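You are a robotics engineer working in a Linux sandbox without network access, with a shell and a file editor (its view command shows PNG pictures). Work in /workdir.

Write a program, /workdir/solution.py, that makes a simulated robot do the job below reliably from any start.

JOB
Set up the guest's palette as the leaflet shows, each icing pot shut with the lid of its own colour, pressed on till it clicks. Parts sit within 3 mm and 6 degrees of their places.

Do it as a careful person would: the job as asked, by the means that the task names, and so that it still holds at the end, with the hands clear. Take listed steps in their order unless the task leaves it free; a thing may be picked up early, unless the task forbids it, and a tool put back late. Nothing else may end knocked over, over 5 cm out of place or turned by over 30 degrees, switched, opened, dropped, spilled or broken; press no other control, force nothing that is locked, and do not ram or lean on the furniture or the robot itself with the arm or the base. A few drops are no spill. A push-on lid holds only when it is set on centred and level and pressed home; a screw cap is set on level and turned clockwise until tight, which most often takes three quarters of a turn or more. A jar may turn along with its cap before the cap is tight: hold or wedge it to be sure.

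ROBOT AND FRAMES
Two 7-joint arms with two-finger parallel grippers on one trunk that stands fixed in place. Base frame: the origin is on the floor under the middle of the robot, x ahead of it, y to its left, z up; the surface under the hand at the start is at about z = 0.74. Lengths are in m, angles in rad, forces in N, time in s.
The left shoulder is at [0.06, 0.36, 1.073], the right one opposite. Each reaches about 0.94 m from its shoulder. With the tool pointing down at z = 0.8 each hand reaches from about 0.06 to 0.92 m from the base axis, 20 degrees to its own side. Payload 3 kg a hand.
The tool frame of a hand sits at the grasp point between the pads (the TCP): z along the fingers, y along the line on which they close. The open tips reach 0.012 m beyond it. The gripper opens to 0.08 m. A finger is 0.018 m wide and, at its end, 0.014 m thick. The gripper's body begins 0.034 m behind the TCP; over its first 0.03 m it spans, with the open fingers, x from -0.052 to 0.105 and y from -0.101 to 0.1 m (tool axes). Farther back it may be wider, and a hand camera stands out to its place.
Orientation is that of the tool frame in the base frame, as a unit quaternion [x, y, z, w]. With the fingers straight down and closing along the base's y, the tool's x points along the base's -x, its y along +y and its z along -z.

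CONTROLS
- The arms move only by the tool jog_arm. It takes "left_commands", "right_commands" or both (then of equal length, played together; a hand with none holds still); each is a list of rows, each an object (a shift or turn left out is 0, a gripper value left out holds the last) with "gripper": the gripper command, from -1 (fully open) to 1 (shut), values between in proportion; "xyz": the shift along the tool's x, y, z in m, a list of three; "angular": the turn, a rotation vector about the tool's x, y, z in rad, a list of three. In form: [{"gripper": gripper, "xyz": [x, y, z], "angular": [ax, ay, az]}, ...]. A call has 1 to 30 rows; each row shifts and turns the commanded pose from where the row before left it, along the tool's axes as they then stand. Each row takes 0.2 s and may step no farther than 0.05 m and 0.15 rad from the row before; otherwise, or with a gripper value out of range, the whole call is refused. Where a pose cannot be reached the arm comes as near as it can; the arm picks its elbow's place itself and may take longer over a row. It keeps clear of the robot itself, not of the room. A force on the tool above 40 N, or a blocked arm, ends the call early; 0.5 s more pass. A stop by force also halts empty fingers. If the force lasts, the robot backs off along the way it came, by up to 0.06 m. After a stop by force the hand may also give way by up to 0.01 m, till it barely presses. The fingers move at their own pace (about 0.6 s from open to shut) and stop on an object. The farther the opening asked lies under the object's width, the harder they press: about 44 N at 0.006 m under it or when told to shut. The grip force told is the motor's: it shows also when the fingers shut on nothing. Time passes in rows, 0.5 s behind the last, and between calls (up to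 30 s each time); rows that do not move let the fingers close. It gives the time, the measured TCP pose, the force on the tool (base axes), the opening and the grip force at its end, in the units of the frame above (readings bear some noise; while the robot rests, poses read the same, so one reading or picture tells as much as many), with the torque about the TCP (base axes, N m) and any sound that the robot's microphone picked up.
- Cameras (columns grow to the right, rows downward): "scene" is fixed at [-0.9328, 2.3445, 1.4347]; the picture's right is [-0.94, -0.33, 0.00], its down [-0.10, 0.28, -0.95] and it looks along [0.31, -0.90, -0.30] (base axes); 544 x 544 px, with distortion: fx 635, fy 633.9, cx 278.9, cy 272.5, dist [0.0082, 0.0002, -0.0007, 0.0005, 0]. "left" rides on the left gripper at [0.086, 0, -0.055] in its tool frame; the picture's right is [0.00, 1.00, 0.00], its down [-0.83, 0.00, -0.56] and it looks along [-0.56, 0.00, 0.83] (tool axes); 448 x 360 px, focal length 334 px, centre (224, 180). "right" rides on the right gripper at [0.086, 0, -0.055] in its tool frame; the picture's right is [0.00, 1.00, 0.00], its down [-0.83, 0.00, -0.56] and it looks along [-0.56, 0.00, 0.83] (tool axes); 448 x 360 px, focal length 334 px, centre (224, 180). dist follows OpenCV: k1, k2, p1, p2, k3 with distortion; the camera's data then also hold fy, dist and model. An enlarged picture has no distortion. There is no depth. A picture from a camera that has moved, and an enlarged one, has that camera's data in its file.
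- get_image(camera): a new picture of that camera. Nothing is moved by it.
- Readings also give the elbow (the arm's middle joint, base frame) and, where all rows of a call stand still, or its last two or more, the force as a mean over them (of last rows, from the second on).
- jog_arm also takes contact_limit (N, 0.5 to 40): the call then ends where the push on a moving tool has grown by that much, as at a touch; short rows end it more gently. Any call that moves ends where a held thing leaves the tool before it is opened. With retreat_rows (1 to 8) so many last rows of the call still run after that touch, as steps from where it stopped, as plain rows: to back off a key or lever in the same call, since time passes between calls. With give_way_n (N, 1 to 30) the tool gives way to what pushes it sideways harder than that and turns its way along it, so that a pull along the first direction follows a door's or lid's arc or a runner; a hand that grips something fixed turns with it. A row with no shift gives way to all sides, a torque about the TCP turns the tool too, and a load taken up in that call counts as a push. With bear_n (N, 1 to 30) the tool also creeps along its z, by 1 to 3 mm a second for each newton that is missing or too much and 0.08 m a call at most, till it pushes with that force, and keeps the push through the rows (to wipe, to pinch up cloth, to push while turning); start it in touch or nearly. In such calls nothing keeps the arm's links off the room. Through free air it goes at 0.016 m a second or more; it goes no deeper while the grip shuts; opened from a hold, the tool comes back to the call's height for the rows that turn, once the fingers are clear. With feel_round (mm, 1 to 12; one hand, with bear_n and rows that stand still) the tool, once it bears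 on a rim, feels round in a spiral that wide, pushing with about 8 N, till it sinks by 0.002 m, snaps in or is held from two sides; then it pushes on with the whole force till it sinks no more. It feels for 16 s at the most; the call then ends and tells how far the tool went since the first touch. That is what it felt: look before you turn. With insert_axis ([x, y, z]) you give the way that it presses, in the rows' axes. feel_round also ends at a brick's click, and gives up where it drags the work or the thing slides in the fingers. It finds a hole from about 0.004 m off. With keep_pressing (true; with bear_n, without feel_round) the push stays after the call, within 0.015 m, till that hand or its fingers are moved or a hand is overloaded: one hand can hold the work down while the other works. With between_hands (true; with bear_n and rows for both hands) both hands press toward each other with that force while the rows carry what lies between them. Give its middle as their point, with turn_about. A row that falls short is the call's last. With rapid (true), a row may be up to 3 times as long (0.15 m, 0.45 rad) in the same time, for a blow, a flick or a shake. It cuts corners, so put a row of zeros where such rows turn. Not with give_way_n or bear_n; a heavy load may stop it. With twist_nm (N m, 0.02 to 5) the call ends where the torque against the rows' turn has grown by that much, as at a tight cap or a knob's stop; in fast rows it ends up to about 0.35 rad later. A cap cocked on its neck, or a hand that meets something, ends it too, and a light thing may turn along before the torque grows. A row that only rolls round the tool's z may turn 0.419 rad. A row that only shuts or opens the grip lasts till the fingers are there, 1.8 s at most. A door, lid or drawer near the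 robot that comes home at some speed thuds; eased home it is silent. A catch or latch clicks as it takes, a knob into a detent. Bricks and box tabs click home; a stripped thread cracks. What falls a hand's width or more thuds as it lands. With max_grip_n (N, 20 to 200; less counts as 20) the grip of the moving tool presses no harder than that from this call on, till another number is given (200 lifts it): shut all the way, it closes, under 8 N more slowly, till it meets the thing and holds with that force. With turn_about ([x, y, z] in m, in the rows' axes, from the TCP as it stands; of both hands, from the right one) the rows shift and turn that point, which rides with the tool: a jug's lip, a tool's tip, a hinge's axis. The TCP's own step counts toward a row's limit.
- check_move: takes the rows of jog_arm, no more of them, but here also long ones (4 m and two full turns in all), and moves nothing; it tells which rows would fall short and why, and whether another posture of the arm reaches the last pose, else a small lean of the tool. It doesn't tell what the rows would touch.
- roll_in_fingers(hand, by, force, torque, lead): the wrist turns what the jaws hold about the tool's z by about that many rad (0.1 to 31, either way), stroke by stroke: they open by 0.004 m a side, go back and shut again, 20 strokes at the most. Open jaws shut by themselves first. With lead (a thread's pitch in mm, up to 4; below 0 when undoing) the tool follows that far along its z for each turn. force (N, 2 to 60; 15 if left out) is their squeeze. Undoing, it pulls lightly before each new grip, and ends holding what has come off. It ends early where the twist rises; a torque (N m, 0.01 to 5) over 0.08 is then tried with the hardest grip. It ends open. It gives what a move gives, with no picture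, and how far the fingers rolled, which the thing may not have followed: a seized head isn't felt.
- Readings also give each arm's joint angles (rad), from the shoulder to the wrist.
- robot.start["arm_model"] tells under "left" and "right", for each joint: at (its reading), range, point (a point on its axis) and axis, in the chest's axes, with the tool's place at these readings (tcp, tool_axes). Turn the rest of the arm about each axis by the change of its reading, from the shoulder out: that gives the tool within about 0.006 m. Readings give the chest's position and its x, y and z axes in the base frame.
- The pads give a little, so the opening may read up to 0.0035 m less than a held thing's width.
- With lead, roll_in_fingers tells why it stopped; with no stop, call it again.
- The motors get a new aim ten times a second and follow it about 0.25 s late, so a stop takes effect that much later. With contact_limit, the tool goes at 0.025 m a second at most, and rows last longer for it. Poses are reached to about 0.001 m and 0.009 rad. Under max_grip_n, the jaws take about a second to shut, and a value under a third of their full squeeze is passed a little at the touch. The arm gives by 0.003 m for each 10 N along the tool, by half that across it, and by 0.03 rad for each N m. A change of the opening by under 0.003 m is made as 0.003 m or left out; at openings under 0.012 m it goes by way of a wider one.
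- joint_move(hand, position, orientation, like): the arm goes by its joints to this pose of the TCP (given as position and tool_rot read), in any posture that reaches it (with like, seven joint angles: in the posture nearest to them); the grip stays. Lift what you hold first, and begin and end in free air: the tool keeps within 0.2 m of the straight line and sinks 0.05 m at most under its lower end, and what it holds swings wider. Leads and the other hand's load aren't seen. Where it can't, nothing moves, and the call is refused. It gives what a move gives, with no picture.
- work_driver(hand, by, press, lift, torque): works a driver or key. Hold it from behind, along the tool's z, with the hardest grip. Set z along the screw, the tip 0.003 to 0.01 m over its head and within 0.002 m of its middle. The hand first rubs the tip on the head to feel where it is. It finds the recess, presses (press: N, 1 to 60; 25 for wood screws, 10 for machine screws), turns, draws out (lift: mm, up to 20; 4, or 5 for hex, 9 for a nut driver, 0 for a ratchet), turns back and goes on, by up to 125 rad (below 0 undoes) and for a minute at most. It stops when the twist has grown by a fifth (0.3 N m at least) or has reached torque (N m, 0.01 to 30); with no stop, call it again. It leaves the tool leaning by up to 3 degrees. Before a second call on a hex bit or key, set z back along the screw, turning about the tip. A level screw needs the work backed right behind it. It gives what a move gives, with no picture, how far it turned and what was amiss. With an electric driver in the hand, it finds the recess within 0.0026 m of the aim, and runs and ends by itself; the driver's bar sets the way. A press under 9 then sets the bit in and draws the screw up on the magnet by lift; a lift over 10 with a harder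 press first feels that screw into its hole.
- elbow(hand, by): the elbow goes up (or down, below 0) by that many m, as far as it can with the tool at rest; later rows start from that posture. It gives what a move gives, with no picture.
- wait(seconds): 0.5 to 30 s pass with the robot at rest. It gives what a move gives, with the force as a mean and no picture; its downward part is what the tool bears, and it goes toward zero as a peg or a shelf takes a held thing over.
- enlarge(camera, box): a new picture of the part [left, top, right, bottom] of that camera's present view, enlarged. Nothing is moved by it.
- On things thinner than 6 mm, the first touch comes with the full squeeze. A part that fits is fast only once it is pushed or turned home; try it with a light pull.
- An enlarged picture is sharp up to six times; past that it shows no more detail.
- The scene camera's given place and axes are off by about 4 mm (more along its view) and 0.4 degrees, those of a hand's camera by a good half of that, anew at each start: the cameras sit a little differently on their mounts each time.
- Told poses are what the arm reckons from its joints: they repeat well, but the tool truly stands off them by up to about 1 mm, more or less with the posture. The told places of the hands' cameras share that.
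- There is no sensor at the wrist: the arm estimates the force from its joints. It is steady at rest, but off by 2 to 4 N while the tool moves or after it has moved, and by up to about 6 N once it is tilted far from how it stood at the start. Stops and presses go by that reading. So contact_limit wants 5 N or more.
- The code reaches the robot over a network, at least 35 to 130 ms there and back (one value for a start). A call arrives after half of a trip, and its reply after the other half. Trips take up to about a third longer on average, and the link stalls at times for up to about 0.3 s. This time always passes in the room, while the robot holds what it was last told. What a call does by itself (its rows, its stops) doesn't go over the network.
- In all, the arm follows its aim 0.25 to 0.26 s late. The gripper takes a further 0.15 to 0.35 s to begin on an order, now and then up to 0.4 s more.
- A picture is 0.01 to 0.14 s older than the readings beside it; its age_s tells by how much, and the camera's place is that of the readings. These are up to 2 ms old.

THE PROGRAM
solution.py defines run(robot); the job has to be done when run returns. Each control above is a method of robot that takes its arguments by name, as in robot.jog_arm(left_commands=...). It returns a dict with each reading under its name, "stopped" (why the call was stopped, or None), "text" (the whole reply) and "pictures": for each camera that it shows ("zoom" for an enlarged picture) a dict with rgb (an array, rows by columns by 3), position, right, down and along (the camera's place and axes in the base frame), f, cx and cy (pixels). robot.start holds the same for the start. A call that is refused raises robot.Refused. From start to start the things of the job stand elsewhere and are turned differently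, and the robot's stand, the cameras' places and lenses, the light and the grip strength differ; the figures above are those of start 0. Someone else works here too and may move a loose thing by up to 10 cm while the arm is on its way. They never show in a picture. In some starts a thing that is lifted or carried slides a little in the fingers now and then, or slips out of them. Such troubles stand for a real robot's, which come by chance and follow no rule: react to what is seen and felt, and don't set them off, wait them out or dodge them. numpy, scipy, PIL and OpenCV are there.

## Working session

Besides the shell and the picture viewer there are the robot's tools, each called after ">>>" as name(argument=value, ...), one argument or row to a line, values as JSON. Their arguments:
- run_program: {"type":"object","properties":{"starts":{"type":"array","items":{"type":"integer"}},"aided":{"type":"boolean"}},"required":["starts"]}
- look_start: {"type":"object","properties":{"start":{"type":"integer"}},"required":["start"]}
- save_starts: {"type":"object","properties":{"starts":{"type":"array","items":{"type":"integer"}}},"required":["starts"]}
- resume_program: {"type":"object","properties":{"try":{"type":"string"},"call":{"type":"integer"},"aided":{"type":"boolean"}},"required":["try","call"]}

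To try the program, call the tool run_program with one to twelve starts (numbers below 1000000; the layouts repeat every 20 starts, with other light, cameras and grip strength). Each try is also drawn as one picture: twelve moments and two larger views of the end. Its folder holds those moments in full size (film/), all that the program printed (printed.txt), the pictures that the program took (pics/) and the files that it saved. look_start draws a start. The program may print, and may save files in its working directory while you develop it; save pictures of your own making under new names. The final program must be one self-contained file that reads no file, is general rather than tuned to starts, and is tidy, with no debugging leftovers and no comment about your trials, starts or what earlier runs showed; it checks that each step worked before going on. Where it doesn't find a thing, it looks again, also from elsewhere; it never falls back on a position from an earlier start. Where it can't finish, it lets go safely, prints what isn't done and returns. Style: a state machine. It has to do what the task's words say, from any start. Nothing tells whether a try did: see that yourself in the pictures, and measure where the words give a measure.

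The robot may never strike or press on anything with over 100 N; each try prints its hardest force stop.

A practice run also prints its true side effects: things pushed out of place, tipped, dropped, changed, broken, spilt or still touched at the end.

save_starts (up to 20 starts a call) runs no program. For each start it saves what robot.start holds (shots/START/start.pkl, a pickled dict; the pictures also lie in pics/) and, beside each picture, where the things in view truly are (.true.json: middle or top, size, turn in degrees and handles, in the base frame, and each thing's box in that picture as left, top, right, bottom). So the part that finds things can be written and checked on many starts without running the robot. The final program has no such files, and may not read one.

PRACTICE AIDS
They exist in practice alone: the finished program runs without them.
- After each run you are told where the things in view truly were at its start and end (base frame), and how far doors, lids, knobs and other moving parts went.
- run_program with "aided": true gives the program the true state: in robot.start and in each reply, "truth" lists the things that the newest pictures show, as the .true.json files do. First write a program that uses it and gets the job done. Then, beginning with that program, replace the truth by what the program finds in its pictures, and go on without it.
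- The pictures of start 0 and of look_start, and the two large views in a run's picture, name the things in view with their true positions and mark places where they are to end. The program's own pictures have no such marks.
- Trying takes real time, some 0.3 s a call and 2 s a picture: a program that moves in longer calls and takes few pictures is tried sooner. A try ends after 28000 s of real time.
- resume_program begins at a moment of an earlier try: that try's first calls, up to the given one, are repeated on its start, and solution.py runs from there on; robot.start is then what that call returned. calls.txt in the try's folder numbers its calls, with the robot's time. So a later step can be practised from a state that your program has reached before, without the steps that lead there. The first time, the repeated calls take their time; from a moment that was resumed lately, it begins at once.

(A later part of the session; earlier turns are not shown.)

```bash
cd /workdir; cat src/a_head.py src/f_hand.py
```

```text
"""Sets up the guest's palette: icing pots, their lids, the shakers and the brushes.

The hand cameras find every thing by fitting its known shape to the edges in the
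pictures. A state machine then takes the parts one by one in the leaflet's order.
Lengths are in m, angles in rad and forces in N, unless a name says otherwise.
"""
import collections
import enum
import itertools

import cv2
import numpy as np
from scipy import ndimage
from scipy.interpolate import CubicSpline
from scipy.spatial import cKDTree
from scipy.spatial.transform import Rotation

MM = 0.001
TABLE = 0.74
BOARD = 3.5 * MM                    # thickness of the palette
UP = np.array([0.0, 0.0, 1.0])

# The leaflet: its steps in their order, and the wells in the palette's frame (mm).
STEPS = (
    [("pot", colour) for colour in ("green", "pink", "yellow", "teal", "orange", "purple")]
    + [("lid", colour) for colour in ("teal", "orange", "purple", "green", "pink", "yellow")]
    + [("shaker", "white"), ("shaker", "black"), ("brush", "red"), ("brush", "blue")]
)
WELLS = {   # colour: x, y, outer radius, height of the rim over the table
    "yellow": (26.6, 80.7, 23.3, 14.7), "pink": (86.0, 58.5, 23.3, 14.7), "green": (120.8, 8.5, 23.3, 14.7),
    "purple": (98.1, -48.0, 23.3, 14.7), "orange": (43.1, -77.5, 23.3, 14.7), "teal": (-20.4, -82.4, 23.3, 14.7),
    "black": (39.9, 17.8, 18.5, 17.4), "white": (14.0, -29.2, 18.5, 17.4),
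    "red": (-116.8, -32.7, 11.8, 33.8), "blue": (-77.7, -62.6, 10.2, 33.8),
}
OUTLINE = (
    (151.6, 10.0), (145.3, 39.7), (124.1, 71.6), (82.4, 98.5), (30.0, 111.3), (-20.0, 112.9), (-62.3, 103.5),
    (-93.6, 86.3), (-106.8, 57.4), (-98.7, 31.8), (-89.5, 16.4), (-85.2, 3.8), (-89.4, -6.9), (-102.5, -9.2),
    (-120.1, -6.0), (-138.6, -5.6), (-148.4, -11.3), (-150.8, -22.5), (-144.0, -47.6), (-120.0, -77.0),
    (-75.7, -102.7), (-20.1, -113.0), (37.9, -107.5), (95.1, -84.8), (129.1, -55.3), (146.2, -22.3),
)
THUMB_HOLE = (
    (-12.0, 31.0), (-17.9, 18.4), (-35.0, 11.5), (-51.7, 16.3), (-57.5, 28.0), (-50.5, 40.9), (-34.0, 46.8),
    (-18.6, 42.7),
)

# Hue (degrees) and chroma in CIE Lab, white-balanced and scaled to one lightness.
TINTS = {
    "pink": (10, 38), "orange": (65, 60), "yellow": (95, 61), "green": (126, 49), "teal": (193, 33),
    "purple": (320, 44), "red": (28, 72), "blue": (281, 46), "wood": (79, 19.5),
}
ICINGS = ("green", "pink", "yellow", "teal", "orange", "purple")


# ---------------------------------------------------------------- geometry

def turn(vector):
    return Rotation.from_rotvec(vector).as_matrix()


def turn_z(angle):
    return turn([0.0, 0.0, angle])


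def turn_vector(matrix):
    return Rotation.from_matrix(matrix).as_rotvec()


def length(vectors):
    return np.linalg.norm(vectors, axis=-1)


def unit(vectors):
    return vectors / (length(vectors)[..., None] + 1e-12)


def wrap(angle):
    return (angle + np.pi) % (2 * np.pi) - np.pi


def grid(*axes):
    """All combinations of the values given for each axis, one to a row."""
    return np.stack(np.meshgrid(*axes, indexing="ij"), -1).reshape(-1, len(axes))


class Pose:
    """A rigid placement: position p and axes R."""

    def __init__(self, p=(0.0, 0.0, 0.0), R=np.eye(3)):
        self.p, self.R = np.array(p, float), np.array(R, float)

    def __matmul__(self, other):
        return Pose(self.p + self.R @ other.p, self.R @ other.R)

    def inverse(self):
        return Pose(-self.R.T @ self.p, self.R.T)

    def apply(self, points):
        return np.asarray(points) @ self.R.T + self.p

    def shifted(self, shift):
        return Pose(self.p + shift, self.R)

    def nudged(self, change, pivot=(0.0, 0.0, 0.0)):
        """Turned about the pivot by change[3:] and shifted by change[:3], all in its own frame."""
        R = turn(change[3:])
        return self @ Pose(change[:3] + pivot - R @ pivot, R)

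    def swung(self, angle, about):
        """Turned about the vertical through a point."""
        return Pose(about, turn_z(angle)) @ self.shifted(-about)

    @property
    def yaw(self):
        return np.arctan2(self.R[1, 0], self.R[0, 0])

    @property
    def lean(self):
        return np.arccos(np.clip(self.R[2, 2], -1.0, 1.0))


# ---------------------------------------------------------------- the hands

FULL_OPENING = 0.08
SAFE_HEIGHT = 1.08                      # a hand this high clears all that stands on the table
FINGERS_DOWN = np.diag([-1.0, 1.0, -1.0])


def tool_axes(yaw, tilt=0.0):
    """Fingers down and closing level. At yaw 0 the camera is on the robot's side; a tilt above 0 raises it."""
    return turn_z(yaw) @ turn([0.0, tilt, 0.0]) @ FINGERS_DOWN


def finger_points(opening):
    half = opening / 2 / MM
    one = np.vstack([grid([-10, 0, 10], half + np.array([0, 7, 14]), [12])]
                    + [grid([-10, 0, 10], [half + thick], [z]) for z, thick in ((2, 14), (-8, 14), (-21, 20))])
    return np.vstack([one, one * [1, -1, 1]]) * MM


def hand_points():
    """Points on the gripper's body, its camera, the box opposite, and the wrist."""
    across, angles = np.linspace(-103, 103, 19), np.linspace(0, 2 * np.pi, 16, endpoint=False)
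    wrist = [[58 * np.cos(a), 58 * np.sin(a), z] for a in angles for z in (-110, -150, -200, -250)]
    return np.vstack([grid([-22, 0, 22], across, [-34]), grid([-32, 32], across, [-60, -100]),
                      grid([0], [-103, 103], [-60, -100]), grid([45, 57], [-12, 0, 12], [-50]),
                      grid([70, 83, 96, 110], [-14, 0, 14], [-45]), grid([110], [-14, 0, 14], [-65, -85]),
                      grid([-54, -42], [-24, -12, 0, 12, 24], [-45]), grid([-54], [-24, 0, 24], [-81]), wrist]) * MM


class Hand:
    """One arm with its gripper and camera."""

    BODY = hand_points()

    def __init__(self, robot, side):
        self.robot, self.side, self.sign = robot, side, 1 if side == "left" else -1
        self.shoulder = np.array(robot.start["chest position"]) + [0.06, 0.36 * self.sign, 0.0]
        self.rest = Pose([0.28, 0.6 * self.sign, SAFE_HEIGHT + 0.02], tool_axes(0))
        self.heard = ""
        self.read(robot.start)
        self.aim = self.pose
        self.told_mount = self.pose.inverse() @ camera_pose(robot.start["pictures"][side])
        self.mount = self.told_mount
        self.load = None
        self.failures = collections.Counter()       # how often it didn't get to each part

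    def read(self, reply):
        rotation = Rotation.from_quat(reply[f"{self.side}_tool_rot"])
        self.pose = Pose(reply[f"{self.side}_position"], rotation.as_matrix())
        self.opening = reply[f"{self.side}_gripper_width"]
        self.squeeze = reply[f"{self.side}_finger_force"]
        self.force = np.array(reply[f"{self.side}_contact_force"])
        self.heard += str(reply.get("heard") or "")

    def heading(self, pose):
        offset = pose.p - self.shoulder
        return np.arctan2(offset[1], offset[0])

    def twist(self, pose):
        """The wrist's turn from the middle of its range."""
        yaw = np.arctan2(-pose.R[0, 1], pose.R[1, 1])
        return wrap(yaw - self.heading(pose) + self.sign * np.pi / 4)

    def stretch(self, pose):
        """The distance from the shoulder to the wrist joint."""
        along = pose.R[:, 2]
        offset = pose.p - 0.207 * along - self.shoulder
        return length(offset - 0.088 * unit(offset - (offset @ along) * along))

    def reaches(self, pose):
        """Whether the pose is within the arm's range, and clear of the other arm at rest."""
        other_arm = np.array([self.shoulder, self.rest.p])[:, None, :2] * [1, -1]
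        return (0.203 < self.stretch(pose) < 0.703 and abs(self.twist(pose)) < 2.45
                and length(other_arm - pose.apply([0 * UP, -0.2 * UP])[:, :2]).min() > 0.32)

    def effort(self, pose):
        """How near the pose comes to the arm's limits, and how far it lies on the other arm's side."""
        stretch = self.stretch(pose)
        return (0.25 * (self.twist(pose) - self.sign * 0.5) ** 2 + 30 * max(0, stretch - 0.66)
                + 30 * max(0, 0.24 - stretch) + 5 * max(0, -self.sign * pose.p[1] - 0.1))

    def line(self, start, end, step, angle):
        """Poses on the way from start to end, easing in and out, with the wrist kept within its range."""
        swing = self.twist(end) + self.heading(end) - self.twist(start) - self.heading(start)
        rest = turn_vector(turn_z(-swing) @ end.R @ start.R.T)
        count = np.ceil(1.3 * max(length(end.p - start.p) / step, length(rest) / angle + abs(swing) / angle, 0.1))
        shares = np.arange(1, count + 1) / count
        shares -= 0.3 * np.sin(2 * np.pi * shares) / (2 * np.pi)
        return [Pose(start.p + s * (end.p - start.p), turn_z(s * swing) @ turn(s * rest) @ start.R) for s in shares]

    def way(self, start, stops, step, angle):
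        return [pose for pair in itertools.pairwise([start, *stops]) for pose in self.line(*pair, step, angle)]

    @staticmethod
    def rows(start, poses):
        steps = [before.inverse() @ after for before, after in itertools.pairwise([start, *poses])]
        return [{"xyz": step.p.tolist(), "angular": turn_vector(step.R).tolist()} for step in steps]

    def jog(self, rows, **limits):
        """Plays the rows; tells whether they ran to their end."""
        reply = self.robot.jog_arm(**{f"{self.side}_commands": rows}, **limits)
        self.read(reply)
        if reply["stopped"]:
            self.aim = self.pose
        return not reply["stopped"]

    def move(self, *stops, step=0.048, opening=None, **limits):
        """Moves straight from stop to stop; tells whether nothing ended the move early."""
        poses = self.way(self.aim, stops, step, 0.145)
        rows = self.rows(self.aim, poses)
        if opening is not None:
            rows[0]["gripper"] = 1 - 2 * opening / FULL_OPENING
        for first in range(0, len(rows), 30):
            if not self.jog(rows[first:first + 30], **limits):
                return False
        self.aim = poses[-1]
        return True

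    def rise(self, height, **options):
        return self.move(self.aim.shifted(UP * height), **options)

    def aim_for(self, pose):
        """What to aim at to get to the pose, given how far the hand stands off its present aim."""
        return Pose(pose.p + self.aim.p - self.pose.p, pose.R @ self.pose.R.T @ self.aim.R)

    def arrived(self):
        return (length(self.pose.p - self.aim.p) < 4 * MM
                and length(turn_vector(self.pose.R.T @ self.aim.R)) < 0.03)

    def can_follow(self, stops):
        """Asks the robot whether it reaches the stops one after the other."""
        rows = self.rows(self.aim, self.way(self.aim, stops, 0.5, 1.5))
        return "every row is in reach" in self.robot.check_move(**{f"{self.side}_commands": rows})["text"]

    def set_opening(self, opening, **limits):
        return self.jog([{"gripper": 1 - 2 * opening / FULL_OPENING}], **limits)

    def holds(self, part):
        return abs(self.opening - part.width) < 4 * MM and self.squeeze > 5

    def is_empty(self):
        return self.opening < 2 * MM

    def look(self):
        return View(self.robot.get_image(camera=self.side)["pictures"][self.side], self)

    def camera_at(self, place, yaw, slant):
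        """The pose that puts the camera at the place, looking that far from straight down."""
        along = self.told_mount.R[:, 2]
        axes = tool_axes(yaw, np.arctan2(-along[0], along[2]) - slant)
        return Pose(place - axes @ self.told_mount.p, axes)


# ---------------------------------------------------------------- planning

def load_points(part):
    angles = np.linspace(0, 2 * np.pi, 12, endpoint=False)
    ring = part.radius * np.c_[np.cos(angles), np.sin(angles), np.zeros(12)]
    return part.pose.apply(np.vstack([ring + UP * z for z in np.linspace(0, part.height, 4)] + [np.zeros((1, 3))]))


def clearances(scene, poses, opening, *but, load=None):
    """For each pose of a hand, how near it comes to an obstacle."""
    body = len(Hand.BODY)
    shape = np.vstack([Hand.BODY, finger_points(opening)] + ([load_points(load)] if load else []))
    points = np.array([pose.apply(shape) for pose in poses]).reshape(len(poses), len(shape), 3)
    return np.minimum(scene.gap(points, *but).min(1), points[:, :body, 2].min(1) - TABLE - BOARD)


def route(scene, hand, start, end, opening):
    """Stops that lead from start to end: straight up, across as low as is clear, and straight down."""
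    front = scene.palette.pose.p - [0.05, 0.0, 0.0]
    but = [hand.load] if hand.load else []
    for z in np.arange(max(start.p[2], end.p[2]), 0.98, 0.015):
        first, last = Pose([*start.p[:2], z], start.R), Pose([*end.p[:2], z], end.R)
        detour = [Pose([*front[:2], z], pose.R) for pose in (start, end)]
        for stops in ([last], [*detour, last]):
            poses = hand.way(first, stops, 0.02, 0.12)
            if (all(abs(hand.twist(pose)) < 2.6 and hand.stretch(pose) < 0.712 for pose in poses)
                    and clearances(scene, [first, *poses], opening, *but, load=hand.load).min() > 14 * MM):
                return [first, *stops, end]
    high = max(SAFE_HEIGHT + (hand.load.grip_at if hand.load else 0), start.p[2], end.p[2])
    return [within_reach(hand, Pose([*pose.p[:2], high], pose.R)) for pose in (start, end)] + [end]


def within_reach(hand, pose):
    """The pose, drawn toward the shoulder as far as needed."""
    while hand.stretch(pose) > 0.705:
        pose = pose.shifted(5 * MM * unit((hand.shoulder - pose.p) * [1, 1, 0]))
    return pose


def upright_hold(part, tilt):
    """The part's pose in the tool frame when it is gripped standing, with the tool tilted so."""
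    axes = tool_axes(0, tilt)
    on_tool, height = np.zeros(3), part.grip_at
    if part.kind == "lid":
        on_tool, height = UP * 8 * MM, part.grip_at + 9 * MM * abs(np.sin(tilt)) - 4 * MM * (1 - np.cos(tilt))
    return Pose(UP * height - axes @ on_tool, axes).inverse()


def tool_for(place, yaw, hold):
    """The tool's pose that stands a part, held so, upright at the place."""
    return Pose(place, turn_z(yaw)) @ hold.inverse()


def open_for(part):
    return part.width + (18 if part.kind == "brush" else 13) * MM


def release_for(part):
    return part.width + (13 if part.kind == "brush" else 7) * MM


def yaws_for(part, pose):
    """The yaws at which a hand may hold the part in that pose."""
    if isinstance(part, FlatBrush):
        return pose.yaw + np.array([0, np.pi])
    return np.radians(np.arange(0, 360, 7.5))


def rate_grips(scene, hand, part, pose, hold, opening):
    """Cost and yaw of each way in which the hand can hold the part standing in that pose, the best first."""
    grips = [(yaw, tool_for(pose.p, yaw, hold)) for yaw in yaws_for(part, pose)]
    grips = [(yaw, tool) for yaw, tool in grips if hand.reaches(tool) and hand.reaches(tool.shifted(UP * 0.06))]
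    but = [part, scene.parts["pot", part.colour]] if part.kind == "lid" and pose.p[2] > TABLE + 0.02 else [part]
    gaps = clearances(scene, [tool for _, tool in grips], opening, *but)
    return sorted((0.03 * max(0, 15 - gap / MM) ** 2 + hand.effort(tool), yaw)
                  for (yaw, tool), gap in zip(grips, gaps) if gap > 2 * MM)


class Plan:
    """Which hand takes a part and how, and where it stands it: in its seat or, for a start, on a free spot."""

    def __init__(self, cost, hand, hold, pick_yaw, place_yaw, spot=None):
        self.cost, self.hand, self.hold = cost, hand, hold
        self.pick_yaw, self.place_yaw, self.spot = pick_yaw, place_yaw, spot


TILTS = np.radians([0, -12, 12, -22, 24, -30, 36, 50])


def plans_for(scene, hands, part, spot=None):
    """The ways to bring the part to its seat, or to the spot: a few for each hand, the best first."""
    plans = []
    for hand in hands:
        own = []
        for tilt in TILTS:
            strain = (14 if part.kind == "lid" else 7) * abs(tilt) + 0.5 * (tilt != 0)
            strain += 0.6 * (length(hand.pose.p - hand.rest.p) < 0.02) + 3 * hand.failures[part]
            if sum(plan.cost < strain for plan in own) >= 3:
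                continue
            hold = upright_hold(part, tilt)
            picks = rate_grips(scene, hand, part, part.pose, hold, open_for(part))
            places = rate_grips(scene, hand, part, spot or scene.seat(part), hold, release_for(part)) if picks else []
            pairs = sorted((pick_cost + place_cost + 0.15 * abs(wrap(pick - place)), pick, place)
                           for (pick_cost, pick), (place_cost, place) in itertools.product(picks, places))
            own += [Plan(strain + cost, hand, hold, pick, place, spot) for cost, pick, place in pairs[:120:40]]
        plans += sorted(own, key=lambda plan: plan.cost)[:4]
    return sorted(plans, key=lambda plan: plan.cost)


def free_spots(scene, part, away_from):
    """Places on the table close round the palette with room for the part, the nearest to the robot first."""
    middle = scene.palette.pose.p
    places = middle + grid(np.arange(-0.16, 0.17, 0.02), np.arange(-0.24, 0.25, 0.02), [0])
    room = np.minimum(scene.gap(places + UP * 5 * MM, part), scene.palette.gap(places))
    places = places[(room > part.radius + 15 * MM) & (length((places - away_from)[:, :2]) > 0.05)]
    return [Pose(place) for place in sorted(places, key=lambda place: length(place - [0.4, 0.0, TABLE]))]
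```

```bash
cd /workdir; cat src/g_job.py
```

```text
# ---------------------------------------------------------------- the job

class State(enum.Enum):
    FIND_PALETTE = enum.auto()
    SURVEY = enum.auto()
    NEXT_PART = enum.auto()
    SEARCH = enum.auto()
    PLAN = enum.auto()
    APPROACH = enum.auto()
    GRASP = enum.auto()
    CARRY = enum.auto()
    FOLLOW_PALETTE = enum.auto()
    AIM = enum.auto()
    INSERT = enum.auto()
    PRESS = enum.auto()
    MISSED = enum.auto()
    RELEASE = enum.auto()
    VERIFY = enum.auto()
    LOST = enum.auto()
    FINAL_CHECK = enum.auto()
    GIVE_UP = enum.auto()
    WITHDRAW = enum.auto()
    END = enum.auto()


class Job:
    """The state machine. Each state is the method of its name, and returns the next state."""

    MOST_VISITS = 14        # of one state, for one part
    HOVER = 60 * MM
    TOUCH = 7
    # Offsets in mm to aim at after each miss, first along the camera's view, in which it judges worst.
    PROBES = ((0, 0), (1.8, 0), (-1.8, 0), (0, 1.5), (0, -1.5), (3.6, 0), (-3.6, 0))

    def __init__(self, robot):
        self.robot = robot
        self.hands = [Hand(robot, "left"), Hand(robot, "right")]
        self.scene = Scene()
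        self.hand, self.part, self.chosen = self.hands[0], None, None
        self.target = self.likeness = None
        self.misses = collections.Counter()
        self.visits = collections.Counter()
        self.shut = set()

    def run(self):
        state = State.FIND_PALETTE
        while state is not State.END:
            self.visits[state, self.part] += 1
            if self.visits[state, self.part] > self.MOST_VISITS:
                print(f"Too many tries at {state.name} for the {self.part}.")
                state = State.GIVE_UP
            try:
                state = getattr(self, state.name.lower())()
            except self.robot.Refused as refusal:
                print(f"The robot refused a call: {refusal}")
                state = State.END if state in (State.GIVE_UP, State.WITHDRAW) else State.GIVE_UP
        missing = [str(part) for part in self.scene.parts.values() if not part.seated]
        print("Not done: " + ", ".join(missing) + "." if missing else "The palette is set up.")

    # ------------------------------------------------------------ moving about

    def fly(self, hand, pose):
        """Goes to the pose by way of the safe height."""
        high = [within_reach(hand, Pose([*each.p[:2], max(each.p[2], SAFE_HEIGHT)], each.R)) for each in (hand.aim, pose)]
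        return hand.move(*high, pose, opening=None if hand.load else FULL_OPENING) and hand.arrived()

    def travel(self, pose, opening=None):
        """Goes to the pose on a low way round what is known to stand on the table."""
        hand = self.hand
        stops = route(self.scene, hand, hand.aim, pose, opening or hand.opening)
        return hand.move(*stops, opening=opening) and hand.arrived()

    def use(self, hand):
        """Makes this hand the working one, and puts the other out of its way."""
        self.hand = hand
        for other in self.hands:
            if other is not hand and length(other.aim.p - other.rest.p) > MM:
                self.fly(other, other.rest)

    def look_from(self, hand, places, slant):
        """Views from high camera places, as far as the hand reaches them."""
        views = []
        for place in places:
            self.fly(hand, within_reach(hand, hand.camera_at(np.array([*place, SAFE_HEIGHT + 0.1]), 0.0, slant)))
            views.append(hand.look())
        return views

    # ------------------------------------------------------------ getting to know the table

    def find_palette(self):
        views = []
        for y, x in itertools.product((0.05, -0.2, 0.35, -0.5), (0.5, 0.7)):
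            self.use(self.hands[0 if y > 0 else 1])
            views += self.look_from(self.hand, [(x, y)], 0.1)
            pose = spot_palette(self.scene.palette, views)
            if pose:
                self.scene.set_palette(pose)
                return State.SURVEY
        print("The palette is nowhere to be seen.")
        return State.GIVE_UP

    def survey(self):
        """Calibrates both cameras on the palette, and finds the parts and the obstacles."""
        scene, overview, points = self.scene, [], []
        stereo = np.array([(0, 0), (0.045, 0), (-0.02, 0.04), (-0.025, -0.035)])
        for hand in self.hands:
            self.use(hand)
            middle, side = scene.palette.pose.p[:2], np.array([1, hand.sign])
            near = self.look_from(hand, middle + side * [(-0.1, 0.1), (-0.07, 0.24)], 0.1)
            stations = [((0.06, 0.17), 0.55)] + [((-0.08, 0.38), 0.4)] * (hand.side == "right")
            groups = [self.look_from(hand, middle + side * place + stereo, slant) for place, slant in stations]
            if not self.calibrate(hand, near):
                return State.FIND_PALETTE
            overview += near + [view for group in groups for view in group[1:3]]
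            points += [raised_points(group) for group in groups]
        for part in scene.parts.values():
            if not part.seated:
                part.pose = spot_standing(part, scene.floor(part), overview, [])
        scene.note_block()
        scene.set_clutter(np.vstack(points))
        return State.NEXT_PART

    def calibrate(self, hand, far_views):
        """Finds how the camera sits on the hand, from views of the palette at several yaws."""
        palette, views = self.scene.palette, []
        station = np.array([*palette.pose.p[:2], 0.905])
        station += 0.03 * unit((hand.shoulder - station) * [1, 1, 0])
        for twist in (1.9, 0.65, -0.65, -1.9):
            yaw = hand.heading(Pose(station)) + hand.sign * (twist - np.pi / 4)
            pose = within_reach(hand, Pose(station, tool_axes(yaw, 0.15)))
            if hand.move(pose) if views else self.fly(hand, pose):
                views.append(hand.look())
        hand.mount, views = hand.told_mount, views + far_views
        pose = fit(palette, palette.pose, views, (0.02, 0.02, 0, 0, 0, 0.1), np.array([7, 4, 2, 1, 1]) * MM,
                   self.scene.occluders(palette), mount_spread=[3 * MM] * 3 + [0.005] * 3)
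        self.scene.set_palette(pose)
        return all(support(palette, pose, [view], slack=1.5 * MM)[0] > 0.5 for view in views[:5])

    def track_palette(self, view):
        """Refits the palette near its known pose; tells whether it is there."""
        palette, columns = self.scene.palette, self.scene.occluders(self.scene.palette)
        steps = np.arange(-6, 7, 1.5) * MM
        pose = search(palette, palette.pose, [view], grid(steps, steps, [0], [0], [0], [-0.03, 0, 0.03]), 2 * MM, columns)
        pose = fit(palette, pose, [view], (5 * MM, 5 * MM, 0, 0, 0, 0.03), (3 * MM, 1.5 * MM, MM), columns)
        share, count = support(palette, pose, [view], columns)
        if share < 0.45 or count < 25:
            return False
        self.scene.set_palette(pose)
        return True

    def note_hold(self, view):
        """Measures how the part, still standing, sits in the shut fingers, and keeps its looks."""
        part, columns = self.part, self.scene.occluders(self.part)
        if part.kind != "brush":
            part.pose = fit(part, part.pose, [view], (MM, 0.5 * MM, 0, 0, 0, 0), (3 * MM, *CLOSE_WINDOWS), columns)
        self.likeness = Likeness(part, view, columns)

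    def track_load(self, view):
        """Finds how the part lies in the fingers by now; tells whether it has slid much."""
        part, before = self.part, self.part.pose
        part.pose, self.agreement = self.likeness.hold_in(view)
        if part.kind == "brush":
            pose = search(part, part.pose, [view], grid([0], [0], [0], [0], np.arange(-15, 16) * 0.01, [0]), MM)
            pose = fit(part, pose, [view], (0, 0, 0, 0.005, 0.02, 0), CLOSE_WINDOWS)
            if support(part, pose, [view])[0] > 0.6:
                part.pose = pose
        return length(part.pose.p - before.p) > 4 * MM or (before.inverse() @ part.pose).lean > 0.06

    def inspect(self, pose, reach):
        """Finds the part standing near the pose, under the hand; turns the hand for a second view if need be."""
        scene, part, hand = self.scene, self.part, self.hand
        views, home = [hand.look()], hand.aim

        def check(views):
            return check_standing(part, pose.p[:2], pose.p[2], views, scene.occluders(part), reach)[0]

        found = None if part.kind == "brush" else check(views)
        for angle in () if found else (1.0, -1.0, 0.6, -0.6):
            aside = home.swung(angle, pose.p)
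            way = hand.line(home, aside, 0.02, 0.12)
            if hand.reaches(aside) and clearances(scene, way, hand.opening, part).min() > 10 * MM:
                hand.move(aside)
                views.append(hand.look())
                hand.move(home)
                break
        return found or check(views) or check(views[1:]), views[0]

    # ------------------------------------------------------------ choosing and finding a part

    def next_part(self):
        self.part = next((part for part in self.scene.parts.values() if not part.seated), None)
        if not self.part:
            return State.FINAL_CHECK
        return State.PLAN if self.part.pose else State.SEARCH

    def search(self):
        """Looks for the part round its last place, and else all over the table."""
        scene, part = self.scene, self.part
        if part.pose:
            place = part.pose.p[:2]
            self.use(min(self.hands, key=lambda hand: length(hand.shoulder[:2] - place) - 0.15 * (hand is self.hand)))
            views = self.look_from(self.hand, place + np.array([(-0.2, 0.08), (-0.2, -0.08), (-0.03, 0.0)]), 0.25)
            pose = spot_palette(scene.palette, views, scene.occluders(scene.palette))
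            if pose:
                scene.set_palette(pose)
            for each in scene.parts.values():
                if each is part or each.kind == part.kind == "brush" and not each.seated:
                    each.pose = spot_standing(each, scene.floor(each), views, scene.occluders(each))
            scene.note_block()
            if part.pose:
                return State.PLAN
        if self.visits[State.SEARCH, part] > 3:
            print(f"The {part} is nowhere to be seen.")
            return State.GIVE_UP
        return State.FIND_PALETTE

    def plan(self):
        scene, part = self.scene, self.part
        for spot in [None, *free_spots(scene, part, part.pose.p)[:12] * (part.kind != "brush")]:
            for plan in plans_for(scene, self.hands, part, spot):
                self.use(plan.hand)
                grasp = tool_for(part.pose.p, plan.pick_yaw, plan.hold)
                place = tool_for((spot or scene.seat(part)).p, plan.place_yaw, plan.hold)
                over_grasp, over_place = (pose.shifted(UP * self.HOVER) for pose in (grasp, place))
                if plan.hand.can_follow([over_grasp, grasp, over_grasp, over_place, place]):
                    self.chosen = plan
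                    return State.APPROACH
        print(f"No hand has a clear way to take the {part}.")
        return State.SEARCH

    # ------------------------------------------------------------ taking it

    def approach(self):
        """Goes over the part and finds its exact place."""
        scene, part, plan, hand = self.scene, self.part, self.chosen, self.hand
        grasp = tool_for(part.pose.p, plan.pick_yaw, plan.hold)
        if not self.travel(grasp.shifted(UP * self.HOVER), open_for(part)):
            hand.failures[part] += 1
            self.fly(hand, hand.rest)
            return State.PLAN
        pose, _ = self.inspect(part.pose, 14 * MM)
        if not pose:
            return State.SEARCH
        moved = length(pose.p - part.pose.p)
        part.pose = pose @ Pose(R=turn_z(part.pose.yaw - pose.yaw))
        return State.GRASP if moved < 5 * MM else State.PLAN

    def grasp(self):
        part, plan, hand = self.part, self.chosen, self.hand
        foot = part.pose.apply(UP * part.grip_at) - UP * part.grip_at
        grasp = hand.aim_for(tool_for(foot, plan.pick_yaw, plan.hold))
        above = part.height - part.grip_at + 20 * MM
        if not (hand.move(grasp.shifted(UP * self.HOVER), grasp.shifted(UP * above), step=0.03)
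                and hand.move(grasp, contact_limit=self.TOUCH)):
            hand.rise(self.HOVER, step=0.02)
            return State.SEARCH
        hand.set_opening(0.0, max_grip_n=part.squeeze)
        if not hand.holds(part):
            edgewise = isinstance(part, FlatBrush) and not hand.is_empty()
            hand.set_opening(open_for(part) + 10 * MM)
            hand.rise(self.HOVER, step=0.02)
            print(f"The {part} is not between the fingers as it should be.")
            if edgewise:
                part.pose = part.pose @ Pose(R=turn_z(np.pi / 2))
            return State.PLAN if edgewise else State.SEARCH
        standing_height = (hand.pose @ plan.hold).p[2]
        part.pose = plan.hold @ Pose(UP * (foot[2] - standing_height))
        part.holder, hand.load = hand, part
        self.note_hold(hand.look())
        hand.rise(36 * MM if part.kind == "brush" else 20 * MM, step=0.02)
        return State.CARRY

    def lost(self):
        """The part has slipped out of the fingers: backs away and looks for it."""
        part, hand = self.part, self.hand
        part.pose, part.holder, hand.load = Pose([*hand.pose.p[:2], TABLE]), None, None
        print(f"The {part} has slipped out of the fingers.")
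        hand.rise(self.HOVER, step=0.02)
        return State.SEARCH

    # ------------------------------------------------------------ setting it in

    def goal(self):
        """Where the held part's foot is to go, and the height at which it first meets something there."""
        if self.chosen.spot:
            return self.chosen.spot.p, TABLE
        return self.scene.seat(self.part).p, self.scene.seat_top(self.part)

    def tool_over(self, place, height):
        return tool_for([*place[:2], height], self.chosen.place_yaw, self.part.pose)

    def carry(self):
        """Takes the part over its seat or, if it can't be set in as it is held, over a free spot."""
        scene, part, plan, hand = self.scene, self.part, self.chosen, self.hand
        if hand.is_empty():
            return State.LOST
        for spot in [plan.spot, *free_spots(scene, part, hand.pose.p)[:12] * (part.kind != "brush")]:
            grips = rate_grips(scene, hand, part, spot or scene.seat(part), part.pose, release_for(part))
            if grips:
                plan.spot = spot
                _, plan.place_yaw = min((cost + abs(wrap(yaw - plan.place_yaw)), yaw) for cost, yaw in grips)
                place, top = self.goal()
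                over = self.tool_over(place, top + (25 if part.kind == "brush" else 40) * MM)
                return State.AIM if self.travel(over) else State.CARRY
        print(f"There is no clear way to set the {part} down.")
        return State.GIVE_UP

    def follow_palette(self):
        """The palette isn't where it was: looks for it from higher up."""
        scene, hand, views = self.scene, self.hand, []
        for shift in ([0, 0, 0.08], [0, 0.06, 0.04], [0, -0.12, 0]):
            hand.move(within_reach(hand, hand.aim.shifted(shift)), step=0.03)
            views.append(hand.look())
            pose = spot_palette(scene.palette, views, scene.part_columns())
            if pose:
                scene.set_palette(pose)
                return State.CARRY
        print("The palette is nowhere to be seen.")
        return State.GIVE_UP

    def aim(self):
        """Brings the part's foot just over its goal, judging both from the same picture."""
        scene, part, hand, spot = self.scene, self.part, self.hand, self.chosen.spot
        view = hand.look()
        if hand.is_empty():
            return State.LOST
        if self.track_load(view):
            return State.CARRY
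        if not spot and not self.track_palette(view):
            return State.FOLLOW_PALETTE
        self.target, top = self.goal()
        if part.kind == "lid" and not spot:
            pot = scene.parts["pot", part.colour]
            pose, _ = check_standing(pot, pot.pose.p[:2], pot.pose.p[2], [view], scene.occluders(pot), 2 * MM)
            if pose:
                self.target = self.target + pose.p - pot.pose.p
        probe = self.PROBES[self.misses[part] % len(self.PROBES)]
        self.target = self.target + turn_z(self.chosen.place_yaw) @ [*probe, 0.0] * MM
        for clearance in (6 * MM, 2.5 * MM):
            aim = hand.aim_for(self.tool_over(self.target, top + clearance))
            if not hand.move(Pose([*aim.p[:2], max(aim.p[2], hand.aim.p[2])], aim.R), aim, step=0.015):
                return State.CARRY
        return State.PRESS if part.kind == "lid" and not spot else State.INSERT

    def missed(self):
        """The part has met the edge of its seat: backs off for another aim."""
        self.misses[self.part] += 1
        self.hand.move(self.hand.pose.shifted(UP * 15 * MM), step=0.01)
        return State.CARRY

    def height_left(self):
        return (self.hand.pose @ self.part.pose).p[2] - self.target[2]

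    def insert(self):
        hand = self.hand
        hand.rise(-self.height_left() - 0.3 * MM, step=0.0025, contact_limit=self.TOUCH)
        if hand.is_empty():
            return State.LOST
        if self.height_left() < 3 * MM:
            return State.RELEASE
        return State.MISSED

    def press(self):
        """Sets the lid on and presses, a little harder each time, till it clicks."""
        hand = self.hand
        hand.heard, unloaded = "", hand.force[2]
        hand.rise(2 * MM - self.height_left(), step=0.0025, contact_limit=self.TOUCH)
        for _ in range(8):
            if hand.is_empty():
                return State.LOST
            if "snap" in hand.heard or "click" in hand.heard:
                self.shut.add(self.part)
                return State.RELEASE
            if self.height_left() > 4.5 * MM or hand.force[2] - unloaded > 30:
                break
            hand.rise(-2.5 * MM)
        return State.MISSED

    def release(self):
        part, hand = self.part, self.hand
        hand.set_opening(release_for(part))
        part.pose, part.holder, hand.load = Pose(self.target, turn_z(self.chosen.place_yaw)), None, None
        hand.move(Pose([*hand.aim.p[:2], hand.pose.p[2] + self.HOVER], hand.aim.R), step=0.02)
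        return State.VERIFY

    def verify(self):
        scene, part = self.scene, self.part
        if self.chosen.spot:
            return State.PLAN
        pose, view = self.inspect(part.pose, 4 * MM)
        self.track_palette(view)
        if pose and length(pose.apply(UP * 20 * MM) - scene.seat(part).apply(UP * 20 * MM)) < 3 * MM:
            scene.set_seated(part, True)
            print(f"The {part} is in place.")
            return State.NEXT_PART
        print(f"The {part} is not seen in its place.")
        return State.SEARCH

    # ------------------------------------------------------------ ending

    def final_check(self):
        return State.WITHDRAW

    def give_up(self):
        """Sets down what is held, gently."""
        hand = self.hand
        if hand.load:
            hand.move(hand.aim.shifted(UP * (TABLE - (hand.pose @ hand.load.pose).p[2])), contact_limit=self.TOUCH)
            hand.set_opening(open_for(hand.load))
            hand.load.pose, hand.load.holder, hand.load = None, None, None
            hand.rise(self.HOVER, step=0.02)
        return State.WITHDRAW

    def withdraw(self):
        self.use(None)
        return State.END


def run(robot):
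    Job(robot).run()
```

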